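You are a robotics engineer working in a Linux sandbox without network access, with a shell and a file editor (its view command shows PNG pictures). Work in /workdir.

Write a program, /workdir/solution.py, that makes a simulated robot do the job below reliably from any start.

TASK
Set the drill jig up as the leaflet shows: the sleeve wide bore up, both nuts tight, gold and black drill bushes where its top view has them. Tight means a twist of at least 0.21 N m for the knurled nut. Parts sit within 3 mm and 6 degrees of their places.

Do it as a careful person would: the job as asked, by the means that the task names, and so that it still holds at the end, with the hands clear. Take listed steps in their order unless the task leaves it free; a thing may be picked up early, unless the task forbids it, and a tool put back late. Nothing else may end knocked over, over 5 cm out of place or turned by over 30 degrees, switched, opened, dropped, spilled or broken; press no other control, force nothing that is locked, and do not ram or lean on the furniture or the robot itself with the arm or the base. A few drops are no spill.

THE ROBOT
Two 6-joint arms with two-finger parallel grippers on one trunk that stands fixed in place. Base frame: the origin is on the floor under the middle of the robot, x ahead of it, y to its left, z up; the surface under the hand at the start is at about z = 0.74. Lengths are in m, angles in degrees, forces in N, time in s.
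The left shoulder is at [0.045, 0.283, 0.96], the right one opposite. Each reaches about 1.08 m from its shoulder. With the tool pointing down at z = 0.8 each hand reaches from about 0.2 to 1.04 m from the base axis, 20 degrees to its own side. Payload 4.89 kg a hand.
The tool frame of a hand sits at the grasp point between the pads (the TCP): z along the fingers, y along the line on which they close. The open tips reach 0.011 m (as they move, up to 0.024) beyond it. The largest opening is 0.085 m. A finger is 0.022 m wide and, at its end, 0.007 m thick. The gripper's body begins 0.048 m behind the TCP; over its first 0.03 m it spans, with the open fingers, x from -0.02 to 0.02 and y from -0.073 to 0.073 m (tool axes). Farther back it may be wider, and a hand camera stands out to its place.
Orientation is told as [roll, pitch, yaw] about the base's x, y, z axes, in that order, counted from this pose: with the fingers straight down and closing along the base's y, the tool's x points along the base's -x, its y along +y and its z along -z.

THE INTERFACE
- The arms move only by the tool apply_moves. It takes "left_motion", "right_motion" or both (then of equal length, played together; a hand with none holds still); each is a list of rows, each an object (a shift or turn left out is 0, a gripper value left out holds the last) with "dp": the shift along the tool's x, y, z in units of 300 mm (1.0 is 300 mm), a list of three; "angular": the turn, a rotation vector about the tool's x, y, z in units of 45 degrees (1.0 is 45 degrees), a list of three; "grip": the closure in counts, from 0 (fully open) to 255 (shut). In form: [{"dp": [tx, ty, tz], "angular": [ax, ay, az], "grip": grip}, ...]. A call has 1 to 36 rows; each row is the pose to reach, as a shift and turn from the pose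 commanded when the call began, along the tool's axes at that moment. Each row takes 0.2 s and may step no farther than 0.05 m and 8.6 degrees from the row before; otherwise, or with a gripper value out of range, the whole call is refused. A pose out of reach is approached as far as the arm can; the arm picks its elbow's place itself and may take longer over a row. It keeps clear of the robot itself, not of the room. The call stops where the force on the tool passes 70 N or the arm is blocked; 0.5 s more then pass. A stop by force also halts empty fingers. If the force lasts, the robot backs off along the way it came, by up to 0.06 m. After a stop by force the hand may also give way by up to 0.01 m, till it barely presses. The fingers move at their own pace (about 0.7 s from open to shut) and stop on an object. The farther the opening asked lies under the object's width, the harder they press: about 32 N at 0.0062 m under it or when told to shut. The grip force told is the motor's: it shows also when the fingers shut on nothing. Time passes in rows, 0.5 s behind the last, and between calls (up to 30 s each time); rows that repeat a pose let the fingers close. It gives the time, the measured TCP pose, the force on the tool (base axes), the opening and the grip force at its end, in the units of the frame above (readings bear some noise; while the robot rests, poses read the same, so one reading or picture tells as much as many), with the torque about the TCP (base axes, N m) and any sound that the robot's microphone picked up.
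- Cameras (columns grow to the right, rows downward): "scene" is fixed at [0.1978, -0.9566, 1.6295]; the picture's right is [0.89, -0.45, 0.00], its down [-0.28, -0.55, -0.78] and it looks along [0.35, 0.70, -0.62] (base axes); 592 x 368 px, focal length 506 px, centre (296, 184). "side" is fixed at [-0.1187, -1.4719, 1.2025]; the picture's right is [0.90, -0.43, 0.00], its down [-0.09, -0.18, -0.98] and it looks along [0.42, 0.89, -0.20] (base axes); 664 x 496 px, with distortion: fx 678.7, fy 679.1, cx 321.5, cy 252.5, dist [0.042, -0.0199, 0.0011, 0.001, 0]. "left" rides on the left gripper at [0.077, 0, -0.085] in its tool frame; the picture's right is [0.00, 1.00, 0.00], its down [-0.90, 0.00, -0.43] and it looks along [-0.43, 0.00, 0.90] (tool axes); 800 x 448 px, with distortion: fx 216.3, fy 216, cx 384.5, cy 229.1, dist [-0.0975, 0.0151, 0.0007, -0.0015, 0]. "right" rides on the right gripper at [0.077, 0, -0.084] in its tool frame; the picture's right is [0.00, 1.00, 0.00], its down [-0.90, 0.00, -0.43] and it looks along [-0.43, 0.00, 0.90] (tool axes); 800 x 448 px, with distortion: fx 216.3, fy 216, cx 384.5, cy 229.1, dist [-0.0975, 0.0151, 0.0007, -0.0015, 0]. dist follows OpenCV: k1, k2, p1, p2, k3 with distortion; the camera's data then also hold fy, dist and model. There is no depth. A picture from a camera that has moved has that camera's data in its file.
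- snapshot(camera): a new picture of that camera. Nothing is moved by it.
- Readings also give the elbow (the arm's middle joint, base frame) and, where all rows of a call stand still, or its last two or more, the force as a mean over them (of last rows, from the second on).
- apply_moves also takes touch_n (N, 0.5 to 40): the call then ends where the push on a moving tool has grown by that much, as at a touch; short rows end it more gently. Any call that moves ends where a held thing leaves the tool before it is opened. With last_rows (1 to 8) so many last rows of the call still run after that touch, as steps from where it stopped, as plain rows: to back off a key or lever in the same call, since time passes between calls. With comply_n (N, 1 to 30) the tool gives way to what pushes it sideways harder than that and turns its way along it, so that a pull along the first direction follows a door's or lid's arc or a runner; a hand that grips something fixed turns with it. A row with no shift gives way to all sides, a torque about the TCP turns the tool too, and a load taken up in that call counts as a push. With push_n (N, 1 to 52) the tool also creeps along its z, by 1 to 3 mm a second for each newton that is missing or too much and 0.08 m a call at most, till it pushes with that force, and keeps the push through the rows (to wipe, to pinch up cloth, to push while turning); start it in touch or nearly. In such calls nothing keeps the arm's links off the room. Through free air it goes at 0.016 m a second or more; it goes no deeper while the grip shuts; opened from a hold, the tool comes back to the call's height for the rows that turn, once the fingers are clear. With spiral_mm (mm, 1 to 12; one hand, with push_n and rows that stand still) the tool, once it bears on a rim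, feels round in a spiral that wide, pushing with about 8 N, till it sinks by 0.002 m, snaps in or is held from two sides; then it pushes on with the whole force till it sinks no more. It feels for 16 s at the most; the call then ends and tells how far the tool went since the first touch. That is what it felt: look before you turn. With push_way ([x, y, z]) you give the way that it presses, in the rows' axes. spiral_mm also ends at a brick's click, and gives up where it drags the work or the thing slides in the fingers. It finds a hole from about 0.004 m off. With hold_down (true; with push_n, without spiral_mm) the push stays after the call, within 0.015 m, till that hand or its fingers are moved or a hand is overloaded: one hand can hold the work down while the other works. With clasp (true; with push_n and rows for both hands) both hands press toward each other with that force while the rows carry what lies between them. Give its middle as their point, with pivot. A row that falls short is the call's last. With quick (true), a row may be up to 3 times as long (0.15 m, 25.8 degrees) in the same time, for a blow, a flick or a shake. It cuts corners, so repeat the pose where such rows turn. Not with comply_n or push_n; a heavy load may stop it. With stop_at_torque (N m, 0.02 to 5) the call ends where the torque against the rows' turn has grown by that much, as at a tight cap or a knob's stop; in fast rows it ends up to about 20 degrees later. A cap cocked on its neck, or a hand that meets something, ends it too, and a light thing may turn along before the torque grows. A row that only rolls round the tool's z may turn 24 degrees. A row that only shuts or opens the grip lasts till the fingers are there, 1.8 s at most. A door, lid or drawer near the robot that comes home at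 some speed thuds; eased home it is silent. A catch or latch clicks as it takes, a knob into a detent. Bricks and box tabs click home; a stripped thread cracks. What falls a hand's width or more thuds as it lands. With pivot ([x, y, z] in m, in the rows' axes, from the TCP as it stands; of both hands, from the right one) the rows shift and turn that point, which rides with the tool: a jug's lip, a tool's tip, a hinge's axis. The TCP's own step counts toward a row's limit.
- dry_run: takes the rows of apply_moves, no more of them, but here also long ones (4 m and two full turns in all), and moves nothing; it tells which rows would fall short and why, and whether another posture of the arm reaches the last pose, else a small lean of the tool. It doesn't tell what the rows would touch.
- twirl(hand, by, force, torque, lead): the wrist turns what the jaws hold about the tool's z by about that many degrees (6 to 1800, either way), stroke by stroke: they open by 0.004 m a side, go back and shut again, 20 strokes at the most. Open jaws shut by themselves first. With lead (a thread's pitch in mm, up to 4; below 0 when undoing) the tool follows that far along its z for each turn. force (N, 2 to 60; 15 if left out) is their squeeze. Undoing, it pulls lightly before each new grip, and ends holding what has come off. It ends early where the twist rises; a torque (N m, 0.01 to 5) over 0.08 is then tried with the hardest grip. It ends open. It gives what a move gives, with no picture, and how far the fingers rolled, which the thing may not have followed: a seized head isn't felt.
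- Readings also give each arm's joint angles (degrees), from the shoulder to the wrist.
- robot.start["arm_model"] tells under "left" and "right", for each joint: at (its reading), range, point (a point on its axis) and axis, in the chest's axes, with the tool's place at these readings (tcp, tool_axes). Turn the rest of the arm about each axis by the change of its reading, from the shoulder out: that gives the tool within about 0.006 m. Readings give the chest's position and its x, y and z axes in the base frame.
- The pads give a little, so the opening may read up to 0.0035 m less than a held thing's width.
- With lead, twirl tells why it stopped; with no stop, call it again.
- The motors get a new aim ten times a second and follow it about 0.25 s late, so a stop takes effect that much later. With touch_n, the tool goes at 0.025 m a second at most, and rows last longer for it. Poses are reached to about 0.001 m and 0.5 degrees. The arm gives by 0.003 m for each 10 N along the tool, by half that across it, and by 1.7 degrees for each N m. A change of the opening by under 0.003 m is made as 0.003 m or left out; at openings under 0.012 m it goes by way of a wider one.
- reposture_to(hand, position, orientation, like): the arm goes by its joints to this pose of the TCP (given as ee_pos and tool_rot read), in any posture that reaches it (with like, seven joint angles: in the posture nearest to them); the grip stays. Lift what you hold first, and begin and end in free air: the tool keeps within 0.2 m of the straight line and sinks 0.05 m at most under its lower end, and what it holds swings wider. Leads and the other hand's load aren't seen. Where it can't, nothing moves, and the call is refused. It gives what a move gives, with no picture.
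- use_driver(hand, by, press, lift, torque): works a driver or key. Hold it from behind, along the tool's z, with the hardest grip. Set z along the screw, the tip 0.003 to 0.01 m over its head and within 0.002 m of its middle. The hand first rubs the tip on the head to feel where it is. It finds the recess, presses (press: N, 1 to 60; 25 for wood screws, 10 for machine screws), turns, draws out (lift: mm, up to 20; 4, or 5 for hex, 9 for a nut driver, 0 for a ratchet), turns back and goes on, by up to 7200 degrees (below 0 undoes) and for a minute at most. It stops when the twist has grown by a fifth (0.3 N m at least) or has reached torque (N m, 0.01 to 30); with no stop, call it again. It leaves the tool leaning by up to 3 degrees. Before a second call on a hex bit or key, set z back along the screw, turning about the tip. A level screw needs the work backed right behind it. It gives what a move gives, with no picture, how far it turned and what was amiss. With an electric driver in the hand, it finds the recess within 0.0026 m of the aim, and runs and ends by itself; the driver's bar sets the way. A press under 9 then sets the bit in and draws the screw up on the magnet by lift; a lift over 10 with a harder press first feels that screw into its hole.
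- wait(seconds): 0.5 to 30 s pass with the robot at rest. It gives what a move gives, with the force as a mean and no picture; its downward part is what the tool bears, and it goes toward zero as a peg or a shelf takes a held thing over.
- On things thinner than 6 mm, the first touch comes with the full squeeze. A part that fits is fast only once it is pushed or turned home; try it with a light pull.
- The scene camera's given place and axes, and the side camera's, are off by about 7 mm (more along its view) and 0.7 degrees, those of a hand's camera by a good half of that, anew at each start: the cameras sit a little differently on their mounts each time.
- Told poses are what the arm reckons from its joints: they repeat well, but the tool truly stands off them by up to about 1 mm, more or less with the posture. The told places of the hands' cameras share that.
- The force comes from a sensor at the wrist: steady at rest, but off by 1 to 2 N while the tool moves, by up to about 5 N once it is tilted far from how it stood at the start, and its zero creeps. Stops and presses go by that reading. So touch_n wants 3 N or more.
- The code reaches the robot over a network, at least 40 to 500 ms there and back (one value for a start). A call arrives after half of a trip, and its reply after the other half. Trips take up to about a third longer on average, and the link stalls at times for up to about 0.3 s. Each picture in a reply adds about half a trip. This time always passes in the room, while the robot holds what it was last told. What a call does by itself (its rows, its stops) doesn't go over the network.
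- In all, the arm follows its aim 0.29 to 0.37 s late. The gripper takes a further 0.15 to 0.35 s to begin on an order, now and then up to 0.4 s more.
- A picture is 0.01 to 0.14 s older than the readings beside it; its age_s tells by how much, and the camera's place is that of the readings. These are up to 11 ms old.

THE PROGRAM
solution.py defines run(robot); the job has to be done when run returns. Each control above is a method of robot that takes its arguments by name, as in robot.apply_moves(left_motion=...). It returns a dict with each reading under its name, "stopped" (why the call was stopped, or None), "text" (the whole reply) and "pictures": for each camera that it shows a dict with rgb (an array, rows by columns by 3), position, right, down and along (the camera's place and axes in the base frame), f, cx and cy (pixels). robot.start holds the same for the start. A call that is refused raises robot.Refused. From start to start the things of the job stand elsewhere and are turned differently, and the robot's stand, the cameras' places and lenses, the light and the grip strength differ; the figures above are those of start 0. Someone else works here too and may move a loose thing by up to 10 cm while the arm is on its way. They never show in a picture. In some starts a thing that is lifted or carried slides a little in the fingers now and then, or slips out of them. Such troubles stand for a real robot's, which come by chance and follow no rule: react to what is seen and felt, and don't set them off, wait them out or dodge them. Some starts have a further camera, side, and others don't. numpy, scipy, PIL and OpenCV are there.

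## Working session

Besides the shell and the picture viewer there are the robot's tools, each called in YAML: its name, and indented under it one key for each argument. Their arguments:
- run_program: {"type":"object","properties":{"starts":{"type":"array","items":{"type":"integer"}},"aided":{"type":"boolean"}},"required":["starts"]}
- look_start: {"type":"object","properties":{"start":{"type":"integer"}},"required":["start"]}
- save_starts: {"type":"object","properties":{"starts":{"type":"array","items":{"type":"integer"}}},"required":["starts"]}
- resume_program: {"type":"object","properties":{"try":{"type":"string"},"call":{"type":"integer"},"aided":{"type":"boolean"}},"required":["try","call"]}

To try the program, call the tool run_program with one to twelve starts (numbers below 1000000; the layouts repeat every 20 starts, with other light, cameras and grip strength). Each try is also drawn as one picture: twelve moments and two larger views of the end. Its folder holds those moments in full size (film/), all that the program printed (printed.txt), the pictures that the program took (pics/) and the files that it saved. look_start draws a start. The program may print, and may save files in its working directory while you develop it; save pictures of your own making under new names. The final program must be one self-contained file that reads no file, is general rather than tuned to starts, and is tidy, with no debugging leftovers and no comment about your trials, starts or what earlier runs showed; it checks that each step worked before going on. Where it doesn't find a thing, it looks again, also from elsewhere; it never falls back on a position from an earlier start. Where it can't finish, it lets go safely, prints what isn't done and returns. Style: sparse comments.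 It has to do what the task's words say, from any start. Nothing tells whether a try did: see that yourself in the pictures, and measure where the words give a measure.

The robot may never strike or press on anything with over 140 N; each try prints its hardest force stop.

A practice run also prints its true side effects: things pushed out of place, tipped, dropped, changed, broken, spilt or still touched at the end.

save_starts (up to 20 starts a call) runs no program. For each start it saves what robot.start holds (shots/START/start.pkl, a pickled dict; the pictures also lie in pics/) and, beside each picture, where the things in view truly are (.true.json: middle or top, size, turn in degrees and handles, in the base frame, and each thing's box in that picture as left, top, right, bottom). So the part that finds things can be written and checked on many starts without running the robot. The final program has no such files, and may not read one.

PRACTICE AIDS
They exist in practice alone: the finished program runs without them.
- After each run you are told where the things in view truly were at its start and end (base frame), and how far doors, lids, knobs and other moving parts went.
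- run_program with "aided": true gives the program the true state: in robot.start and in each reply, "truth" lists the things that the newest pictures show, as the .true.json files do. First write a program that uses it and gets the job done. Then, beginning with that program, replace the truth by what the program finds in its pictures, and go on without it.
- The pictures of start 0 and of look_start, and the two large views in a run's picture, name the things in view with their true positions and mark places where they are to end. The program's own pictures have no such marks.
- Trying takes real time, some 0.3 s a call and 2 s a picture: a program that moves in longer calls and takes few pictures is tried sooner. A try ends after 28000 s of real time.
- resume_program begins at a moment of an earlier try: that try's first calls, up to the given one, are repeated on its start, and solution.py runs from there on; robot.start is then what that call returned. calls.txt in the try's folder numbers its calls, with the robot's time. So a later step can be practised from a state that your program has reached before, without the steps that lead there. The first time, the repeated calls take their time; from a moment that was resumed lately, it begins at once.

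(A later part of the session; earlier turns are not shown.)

run_program:
  starts: [0,15,14,1]
  aided: true

```text
start 0: the program ran to its end; ended at 3887 s after 1623 calls; force stops 0; side effects: none; picture: runs/007_start0/film.png
truly, at the start (base frame, m): undrilled steel sleeve middle [0.671, 0.143, 0.757], turned 25.0 degrees; jig plate middle [0.765, 0.269, 0.747], turned -173.0 degrees; guide pillar middle [0.659, -0.23, 0.779], turned -96.0 degrees; spacer middle [0.516, 0.262, 0.757], turned 165.0 degrees; thick washer middle [0.651, -0.311, 0.77], turned -96.0 degrees; guide pillar middle [0.655, -0.269, 0.779], turned -96.0 degrees; spacer middle [0.579, 0.179, 0.757], turned -149.0 degrees; thick washer middle [0.647, -0.351, 0.77], turned -96.0 degrees; drill bush middle [0.759, -0.097, 0.753], turned -36.0 degrees; drill bush middle [0.766, -0.338, 0.753], turned 105.0 degrees; drill bush middle [0.451, -0.323, 0.753], turned -36.0 degrees; drill bush middle [0.552, -0.166, 0.753], turned 8.0 degrees; knurled nut middle [0.73, -0.184, 0.75], turned 51.0 degrees; knurled nut middle [0.771, 0.004, 0.75], turned -140.0 degrees; jig parts holder middle [0.63, -0.287, 0.754], turned -96.0 degrees; drill jig base middle [0.637, -0.04, 0.784], turned -90.0 degrees
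truly, at the end (base frame, m): undrilled steel sleeve middle [0.637, -0.04, 0.781], turned 29.0 degrees; jig plate middle [0.637, -0.04, 0.806], turned 90.0 degrees; guide pillar middle [0.637, -0.123, 0.782], turned -97.0 degrees; spacer middle [0.637, 0.012, 0.781], turned -165.0 degrees; thick washer middle [0.636, -0.092, 0.815], turned -23.0 degrees; guide pillar middle [0.637, 0.043, 0.782], turned -99.0 degrees; spacer middle [0.637, -0.092, 0.781], turned -119.0 degrees; thick washer middle [0.637, 0.012, 0.815], turned -23.0 degrees; drill bush middle [0.618, -0.021, 0.812], turned -37.0 degrees; drill bush middle [0.656, -0.059, 0.812], turned 105.0 degrees; drill bush middle [0.657, -0.021, 0.812], turned -48.0 degrees; drill bush middle [0.618, -0.059, 0.812], turned -38.0 degrees; knurled nut middle [0.637, -0.092, 0.826], turned 21.0 degrees; knurled nut middle [0.637, 0.012, 0.826], turned -162.0 degrees
#180 409s !! Trying again: the plate did not go in.
#291 781s !! Trying again: the nut slipped from the fingers.
#307 807s !! Trying again: the nut slipped from the fingers.
#434 1208s !! Trying again: the black bush is not in its seat.
#513 1378s !! Trying again: a black bush is not to be found.
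#605 1584s !! Trying again: a black bush is not to be found.
#697 1803s !! Trying again: a black bush is not to be found.
#789 2010s !! Trying again: a black bush is not to be found.
#881 2213s !! Trying again: a black bush is not to be found.
#973 2424s !! Trying again: a black bush is not to be found.
#1065 2625s !! Trying again: a black bush is not to be found.
#1157 2830s !! Trying again: a black bush is not to be found.
#1249 3044s !! Trying again: a black bush is not to be found.
#1341 3247s !! Trying again: a black bush is not to be found.
#1433 3455s !! Trying again: a black bush is not to be found.
#1525 3667s !! Trying again: a black bush is not to be found.
#1617 3871s !! Trying again: a black bush is not to be found.
#1619 3877s !! Not done, because a step failed again and again. Still to fit: black bush.
#1623 3887s end

start 15: the program ran to its end; ended at 1123 s after 424 calls; force stops 0; side effects: none; picture: runs/007_start15/film.png
truly, at the start (base frame, m): undrilled steel sleeve middle [0.331, 0.274, 0.757], turned 127.0 degrees; jig plate middle [0.54, 0.204, 0.747], turned 58.0 degrees; guide pillar middle [0.614, -0.279, 0.779], turned -86.0 degrees; spacer middle [0.417, 0.122, 0.757], turned -134.0 degrees; thick washer middle [0.621, -0.361, 0.77], turned -86.0 degrees; guide pillar middle [0.617, -0.319, 0.779], turned -86.0 degrees; spacer middle [0.347, -0.002, 0.757], turned 105.0 degrees; thick washer middle [0.624, -0.401, 0.77], turned -86.0 degrees; drill bush middle [0.509, -0.257, 0.75], turned 61.0 degrees; drill bush middle [0.488, -0.242, 0.753], turned -70.0 degrees; drill bush middle [0.677, -0.273, 0.753], turned 71.0 degrees; drill bush middle [0.409, -0.066, 0.753], turned 78.0 degrees; knurled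 nut middle [0.408, 0.023, 0.75], turned 34.0 degrees; knurled nut middle [0.382, -0.375, 0.75], turned -148.0 degrees; jig parts holder middle [0.596, -0.341, 0.754], turned -86.0 degrees; leaflet middle [0.828, -0.064, 0.873], turned -86.0 degrees
truly, at the end (base frame, m): undrilled steel sleeve middle [0.537, -0.041, 0.781], turned 127.0 degrees; jig plate middle [0.537, -0.04, 0.806], turned 90.0 degrees; guide pillar middle [0.537, -0.123, 0.782], turned -85.0 degrees; spacer middle [0.537, 0.012, 0.781], turned -104.0 degrees; thick washer middle [0.537, -0.092, 0.815], turned -161.0 degrees; guide pillar middle [0.537, 0.043, 0.782], turned -86.0 degrees; spacer middle [0.538, -0.092, 0.781], turned 78.0 degrees; thick washer middle [0.537, 0.012, 0.815], turned -9.0 degrees; drill bush middle [0.518, -0.021, 0.812], turned -38.0 degrees; drill bush middle [0.556, -0.059, 0.812], turned -70.0 degrees; drill bush middle [0.556, -0.021, 0.812], turned 26.0 degrees; drill bush middle [0.519, -0.059, 0.812], turned 79.0 degrees; knurled nut middle [0.537, -0.092, 0.826], turned -2.0 degrees; knurled nut middle [0.537, 0.012, 0.826], turned -165.0 degrees
#121 238s !! Trying again: the spacer is no longer where it was.
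#424 1123s end

start 14: the program ran to its end; ended at 1040 s after 383 calls; force stops 0; side effects: none; picture: runs/007_start14/film.png
truly, at the start (base frame, m): undrilled steel sleeve middle [0.401, 0.185, 0.757], turned 165.0 degrees; jig plate middle [0.438, 0.478, 0.747], turned -175.0 degrees; guide pillar middle [0.444, -0.205, 0.779], turned -76.0 degrees; spacer middle [0.54, 0.165, 0.757], turned -136.0 degrees; thick washer middle [0.465, -0.284, 0.77], turned -76.0 degrees; guide pillar middle [0.453, -0.243, 0.779], turned -76.0 degrees; spacer middle [0.288, 0.116, 0.757], turned 0.0 degrees; thick washer middle [0.475, -0.323, 0.77], turned -76.0 degrees; drill bush middle [0.568, -0.112, 0.753], turned -13.0 degrees; drill bush middle [0.282, -0.097, 0.753], turned 16.0 degrees; drill bush middle [0.636, -0.059, 0.753], turned 149.0 degrees; drill bush middle [0.599, -0.152, 0.753], turned 96.0 degrees; knurled nut middle [0.293, -0.206, 0.75], turned -13.0 degrees; knurled nut middle [0.603, -0.307, 0.75], turned -24.0 degrees; drill jig base middle [0.487, 0.01, 0.784], turned -90.0 degrees; jig parts holder middle [0.436, -0.268, 0.754], turned -76.0 degrees
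truly, at the end (base frame, m): undrilled steel sleeve middle [0.487, 0.01, 0.781], turned 165.0 degrees; jig plate middle [0.488, 0.01, 0.806], turned -90.0 degrees; guide pillar middle [0.487, -0.073, 0.782], turned -76.0 degrees; spacer middle [0.487, -0.042, 0.781], turned -106.0 degrees; thick washer middle [0.487, -0.041, 0.815], turned -17.0 degrees; guide pillar middle [0.487, 0.093, 0.782], turned -77.0 degrees; spacer middle [0.488, 0.062, 0.781], turned 30.0 degrees; thick washer middle [0.487, 0.062, 0.815], turned -16.0 degrees; drill bush middle [0.468, 0.029, 0.812], turned 47.0 degrees; drill bush middle [0.506, -0.009, 0.812], turned 16.0 degrees; drill bush middle [0.469, -0.009, 0.812], turned 150.0 degrees; drill bush middle [0.506, 0.029, 0.812], turned 81.0 degrees; knurled nut middle [0.487, -0.042, 0.826], turned -33.0 degrees; knurled nut middle [0.487, 0.062, 0.826], turned -43.0 degrees
#383 1040s end

start 1: the program ran to its end; ended at 1351 s after 425 calls; force stops 0; side effects: none; picture: runs/007_start1/film.png
truly, at the start (base frame, m): undrilled steel sleeve middle [0.476, 0.022, 0.757], turned -42.0 degrees; jig plate middle [0.701, 0.199, 0.747], turned -49.0 degrees; guide pillar middle [0.701, -0.204, 0.779], turned -91.0 degrees; spacer middle [0.578, 0.322, 0.757], turned -174.0 degrees; thick washer middle [0.7, -0.286, 0.77], turned -91.0 degrees; guide pillar middle [0.7, -0.244, 0.779], turned -91.0 degrees; spacer middle [0.517, 0.202, 0.757], turned 82.0 degrees; thick washer middle [0.7, -0.326, 0.77], turned -91.0 degrees; drill bush middle [0.641, -0.379, 0.753], turned -105.0 degrees; drill bush middle [0.475, -0.354, 0.753], turned 162.0 degrees; drill bush middle [0.856, -0.24, 0.753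], turned -60.0 degrees; drill bush middle [0.664, -0.47, 0.753], turned -174.0 degrees; knurled nut middle [0.541, -0.343, 0.75], turned 150.0 degrees; knurled nut middle [0.825, -0.458, 0.75], turned -166.0 degrees; jig parts holder middle [0.677, -0.264, 0.754], turned -91.0 degrees; drill jig base middle [0.637, -0.04, 0.784], turned -90.0 degrees
truly, at the end (base frame, m): undrilled steel sleeve middle [0.637, -0.04, 0.781], turned -42.0 degrees; jig plate middle [0.637, -0.04, 0.806], turned -90.0 degrees; guide pillar middle [0.637, -0.123, 0.782], turned -91.0 degrees; spacer middle [0.637, 0.013, 0.781], turned -145.0 degrees; thick washer middle [0.637, -0.093, 0.815], turned -175.0 degrees; guide pillar middle [0.637, 0.043, 0.782], turned -90.0 degrees; spacer middle [0.637, -0.091, 0.781], turned 112.0 degrees; thick washer middle [0.637, 0.012, 0.815], turned -166.0 degrees; drill bush middle [0.618, -0.021, 0.812], turned -120.0 degrees; drill bush middle [0.657, -0.059, 0.812], turned 162.0 degrees; drill bush middle [0.618, -0.059, 0.812], turned -66.0 degrees; drill bush middle [0.656, -0.021, 0.812], turned 171.0 degrees; knurled nut middle [0.637, -0.092, 0.826], turned 123.0 degrees; knurled nut middle [0.637, 0.012, 0.826], turned 177.0 degrees
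#296 1063s !! Trying again: the fingers did not close on the black bush.
#425 1350s end
```

```bash
cd /workdir; head -150 runs/007_start0/notes.txt | cut -c1-260
```

```text
#18 40s feel right -0.1
#39 85s feel left -0.3
#52 113s update 8 4.9s holder [0.63, -0.287, 0.75] t0 q0.00; sleeve [0.671, 0.143, 0.757] t0 q0.84; pillar [0.655, -0.271, 0.779] t0 q0.85; pillar [0.659, -0.23, 0.779] t0 q0.83; spacer [0.515, 0.262, 0.757] t0 q0.87; spacer [0.579, 0.178, 0.757] t0 q0.83; pla
#58 131s update 2 0.6s 
#58 131s PLAN sleeve q0.95 err[0.2, -0.0, 0.2] tilt0/0 left [0.0, 0.0, -60.0] [0.0, 0.0, -60.0] seat
#60 136s  sighted sleeve [-0.6, 1.5, 0.0] err[-0.4, 1.5, 0.2] tilt0/0
#67 149s  hold err[-0.9, 1.5, 3.0] tilt0/1 [0.0, 0.0, 0.0]
#73 170s  insert touch[-0.3, -0.5, 9.8] spiral[-1.1, 1.3, 2.6] spiral[-1.7, 1.3, 2.3]
#76 173s  sighted sleeve [-0.1, 1.2, 0.0] err[-0.2, 1.0, 0.1] tilt0/0
#82 186s update 2 0.5s 
#82 186s PLAN pillar q0.89 err[-0.3, -0.4, -0.3] tilt0/0 right [0.0, 0.0, 60.0] [0.0, 0.0, 60.0] seat
#85 192s  sighted pillar [0.2, 0.4, 0.0] err[-0.0, 0.1, -0.3] tilt0/0
#94 206s  hold err[0.2, 0.1, 0.1] tilt0/0 [0.0, 0.0, 0.0]
#98 215s  insert down[-0.1, -0.1, -0.1]
#101 219s  sighted pillar [0.1, 0.6, 0.0] err[-0.1, 0.3, -0.1] tilt0/0
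#105 225s update 2 0.6s 
#105 225s PLAN pillar q0.88 err[-1.0, -1.3, -0.3] tilt0/0 right [0.0, 0.0, -60.0] [0.0, 0.0, -60.0] seat
#107 230s  sighted pillar [0.2, 0.3, 0.0] err[-0.8, -0.9, -0.3] tilt0/0
#114 244s  hold err[-0.3, -0.4, -0.2] tilt0/0 [0.0, 0.0, 0.0]
#116 250s  insert down[0.3, 0.4, -0.2]
#119 254s  sighted pillar [-0.0, -0.5, 0.0] err[-0.2, -0.9, -0.1] tilt0/0
#125 268s update 2 0.2s 
#125 268s PLAN spacer q0.81 err[0.4, -0.6, 0.2] tilt0/0 left [0.0, 0.0, 60.0] [0.0, 0.0, 90.0] seat
#127 272s  sighted spacer [-0.7, -0.6, 0.0] err[-0.4, -1.2, 0.2] tilt0/0
#134 285s  hold err[-0.9, -1.2, -0.2] tilt0/0 [0.0, 0.0, 0.0]
#136 295s  insert down[0.0, -0.3, -0.0]
#139 299s  sighted spacer [0.4, -0.5, 0.0] err[0.2, -0.7, 0.1] tilt0/0
#143 306s update 2 0.2s 
#143 306s PLAN spacer q0.88 err[-0.3, -0.0, 0.2] tilt0/0 left [0.0, 0.0, 60.0] [0.0, 0.0, 90.0] seat
#146 311s  sighted spacer [-0.7, -0.7, 0.0] err[-1.0, -0.7, 0.2] tilt0/0
#153 324s  hold err[-0.5, -0.5, -0.2] tilt0/0 [0.0, 0.0, 0.0]
#156 335s  insert down[0.4, -0.7, 0.3]
#159 340s  sighted spacer [0.6, -0.7, 0.0] err[0.5, -0.9, 0.1] tilt0/0
#163 347s update 2 0.2s 
#163 347s PLAN plate q0.00 err[0.1, -0.3, -0.3] tilt0/0 left [0.0, 0.0, 6.5] [0.0, 0.0, 90.0] seat
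#165 349s  sighted plate [-0.1, 0.3, 0.0] err[-0.0, -0.0, -0.3] tilt0/0
#174 367s  hold err[-0.1, -70.4, 25.8] tilt1/20 [0.0, 0.0, 0.0]
#180 409s  insert touch[0.1, -0.4, 8.6] spiral[7.6, 6.1, 8.7] spiral[12.2, 3.7, 8.1]
#180 409s !! Trying again: the plate did not go in.
#193 435s update 2 0.4s plate [0.725, 0.259, 0.747] t0 q0.00
#197 442s update 2 0.2s 
#197 442s PLAN plate q0.00 err[-0.3, -0.7, -0.3] tilt0/0 left [0.0, 0.0, -0.2] [0.0, 0.0, -90.0] seat
#199 444s  sighted plate [-0.1, 0.1, 0.0] err[-0.4, -0.7, -0.3] tilt0/0
#206 459s  hold err[-0.1, -0.3, 0.2] tilt0/0 [0.0, 0.0, 0.0]
#208 466s  insert down[-0.1, 0.1, 0.6]
#211 470s  sighted plate [0.7, 0.6, 0.0] err[0.6, 0.4, -0.4] tilt0/0
#217 484s update 2 0.3s 
#217 484s PLAN washer q0.99 err[-0.5, -0.7, -0.3] tilt0/0 right [0.0, 0.0, 0.0] [0.0, 0.0, 75.0] seat
#219 486s  sighted washer [-0.1, 0.3, 0.0] err[-0.5, -0.3, -0.3] tilt0/0
#227 501s  hold err[-0.3, -1.1, -0.4] tilt1/1 [0.0, 0.0, 0.0]
#231 510s  insert touch[-0.5, -0.3, 1.2]
#234 514s  sighted washer [-0.6, 0.3, 0.0] err[0.2, -0.0, -0.1] tilt0/0
#238 521s update 2 0.3s 
#238 521s PLAN washer q0.99 err[-0.9, -0.2, -0.3] tilt0/0 right [0.0, 0.0, 0.0] [0.0, 0.0, 75.0] seat
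#241 525s  sighted washer [-0.2, -0.1, 0.0] err[-1.0, -0.3, -0.3] tilt0/0
#249 541s  hold err[0.5, -0.9, -0.2] tilt0/0 [0.0, 0.0, 0.0]
#251 547s  insert down[0.3, -0.1, 1.6]
#254 551s  sighted washer [-0.1, 0.1, 0.0] err[-0.3, -0.2, -0.1] tilt0/0
#258 558s update 2 0.2s 
#258 558s PLAN nut q0.98 err[-0.2, -0.6, -0.8] tilt0/0 right [0.0, 0.0, 0.0] [0.0, 0.0, -0.0] seat
#260 561s  sighted nut [-0.1, 0.0, 0.0] err[-0.3, -0.6, -0.8] tilt0/0
#269 576s  hold err[0.1, -0.4, -0.4] tilt0/0 [0.0, 0.0, 0.0]
#271 581s  insert touch[-0.2, 0.2, -0.2]
#279 761s feel right 0.1
#279 761s  twirl (1030.0, 0.852, '') (900.0, 0.8501, '') (267.0, 0.8492, 'the twist at the wrist rose to the torqu')
#283 767s update 2 0.3s 
#283 767s PLAN nut q0.95 err[-0.5, -0.3, -0.8] tilt0/0 right [0.0, 0.0, 0.0] [0.0, 0.0, -0.0] seat
#285 769s  sighted nut [-0.1, 0.2, 0.0] err[-0.6, -0.0, -0.8] tilt0/0
#291 781s !! Trying again: the nut slipped from the fingers.
#299 793s update 2 0.3s nut [0.771, 0.005, 0.749] t0 q0.98
#299 793s PLAN nut q0.98 err[-0.3, -0.8, -0.8] tilt0/0 right [0.0, 0.0, 30.0] [0.0, 0.0, 30.0] seat
#301 796s  sighted nut [-0.6, -0.2, 0.0] err[-0.8, -0.9, -0.8] tilt0/0
#307 807s  insert
#307 807s !! Trying again: the nut slipped from the fingers.
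#314 819s update 2 0.2s nut [0.771, 0.005, 0.749] t0 q0.95
#314 819s PLAN nut q0.95 err[-0.4, 0.5, -0.8] tilt0/0 right [0.0, 0.0, 30.0] [0.0, 0.0, 30.0] seat
#316 823s  sighted nut [-0.2, -0.4, 0.0] err[-0.7, 0.0, -0.8] tilt0/0
#323 835s  hold err[0.1, -1.0, 0.0] tilt0/0 [0.0, 0.0, 0.0]
#326 842s  insert touch[-0.0, -0.1, -0.8]
#334 1018s feel right 0.2
#334 1018s  twirl (1050.0, 0.8528, '') (910.0, 0.8506, '') (203.0, 0.8497, 'the twist at the wrist rose to the torqu')
#345 1050s feel right 0.2
#345 1050s  twirl (0.0, 0.8468, 'the twist at the wrist rose to the torqu')
#349 1057s update 2 0.5s 
#349 1057s PLAN black bush q0.93 err[-0.0, -0.6, -0.3] tilt0/0 right [0.0, 0.0, -15.0] [0.0, 0.0, -60.0] seat
#351 1060s  sighted black bush [-0.9, 0.0, 0.0] err[-1.0, -0.6, -0.3] tilt0/0
#360 1075s  hold err[-0.7, 0.7, -0.5] tilt0/1 [0.0, 0.0, 0.0]
#365 1085s  insert touch[-0.1, 0.5, 13.0] spiral[0.0, 1.5, -0.0]
#368 1089s  sighted black bush [0.4, 0.5, 0.0] err[0.2, 0.2, -0.1] tilt0/0
#372 1095s update 2 0.2s 
#372 1095s PLAN gold bush q0.95 err[0.1, -0.8, -0.3] tilt0/0 right [0.0, 0.0, 60.0] [0.0, 0.0, 60.0] seat
#374 1099s  sighted gold bush [-0.5, -0.2, 0.0] err[-0.4, -1.0, -0.3] tilt0/0
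#383 1114s  hold err[0.3, -0.4, 0.4] tilt0/0 [0.0, 0.0, 0.0]
#387 1123s  insert down[0.6, -0.2, 0.4]
#390 1126s  sighted gold bush [0.4, 0.4, 0.0] err[0.2, 0.1, -0.1] tilt0/0
#394 1134s update 2 0.2s 
#394 1134s PLAN gold bush q0.96 err[0.2, -0.8, -0.3] tilt0/0 right [0.0, 0.0, 45.0] [0.0, 0.0, 45.0] seat
#396 1137s  sighted gold bush [-0.8, -0.1, 0.0] err[-0.6, -0.9, -0.3] tilt0/0
#405 1153s  hold err[-0.6, -0.7, -0.3] tilt0/1 [0.0, 0.0, 0.0]
#407 1160s  insert down[0.4, 0.2, 0.4]
#410 1163s  sighted gold bush [0.3, 0.2, 0.0] err[0.1, -0.1, -0.1] tilt0/0
#414 1170s update 2 0.2s 
#414 1170s PLAN black bush q0.95 err[-0.1, -0.4, -0.3] tilt0/0 right [0.0, 0.0, -60.0] [0.0, 0.0, -75.0] seat
#417 1175s  sighted black bush [-0.4, 0.2, 0.0] err[-0.5, -0.2, -0.3] tilt0/0
#426 1191s  hold err[0.7, -0.3, 4.7] tilt0/2 [0.0, 0.0, 0.0]
#431 1205s  insert touch[0.7, 0.7, 5.3] spiral[1.5, 1.2, 5.5]
#434 1208s  sighted black bush NO err[-1.2, -0.3, -0.1] tilt1/0
#434 1208s !! Trying again: the black bush is not in its seat.
#441 1222s update 2 0.3s 
#459 1259s update 8 2.3s black bush LOST
#477 1298s update 8 4.6s black bush LOST STRAY washer [0.941, 0.451, 0.753]
#495 1340s update 8 2.5s black bush LOST
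#513 1378s update 8 2.3s black bush LOST
#513 1378s !! Trying again: a black bush is not to be found.
#533 1421s update 8 2.4s black bush LOST
#551 1461s update 8 7.1s black bush LOST
#569 1505s update 8 2.8s black bush LOST
#587 1544s update 8 2.6s black bush LOST
#605 1584s update 8 7.9s black bush LOST
#605 1584s !! Trying again: a black bush is not to be found.
#625 1633s update 8 7.5s black bush LOST
#643 1678s update 8 2.9s black bush LOST
#661 1717s update 8 2.7s black bush LOST
#679 1758s update 8 7.5s black bush LOST
#697 1803s update 8 3.2s black bush LOST
#697 1803s !! Trying again: a black bush is not to be found.
#717 1847s update 8 2.9s black bush LOST
#735 1885s update 8 3.0s black bush LOST
#753 1926s update 8 6.9s black bush LOST
#771 1970s update 8 2.8s black bush LOST
#789 2010s update 8 2.2s black bush LOST
#789 2010s !! Trying again: a black bush is not to be found.
#809 2052s update 8 2.2s black bush LOST
#827 2092s update 8 4.4s black bush LOST
#845 2134s update 8 2.7s black bush LOST
#863 2174s update 8 2.7s black bush LOST
#881 2213s update 8 6.6s black bush LOST
#881 2213s !! Trying again: a black bush is not to be found.
#901 2261s update 8 6.2s black bush LOST
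#919 2304s update 8 1.9s black bush LOST
#937 2343s update 8 2.1s black bush LOST
#955 2382s update 8 4.7s black bush LOST
#973 2424s update 8 2.3s black bush LOST
#973 2424s !! Trying again: a black bush is not to be found.
#993 2466s update 8 2.3s black bush LOST
#1011 2505s update 8 1.9s black bush LOST
#1029 2544s update 8 6.5s black bush LOST
#1047 2587s update 8 2.4s black bush LOST
#1065 2625s update 8 2.1s black bush LOST
#1065 2625s !! Trying again: a black bush is not to be found.
```

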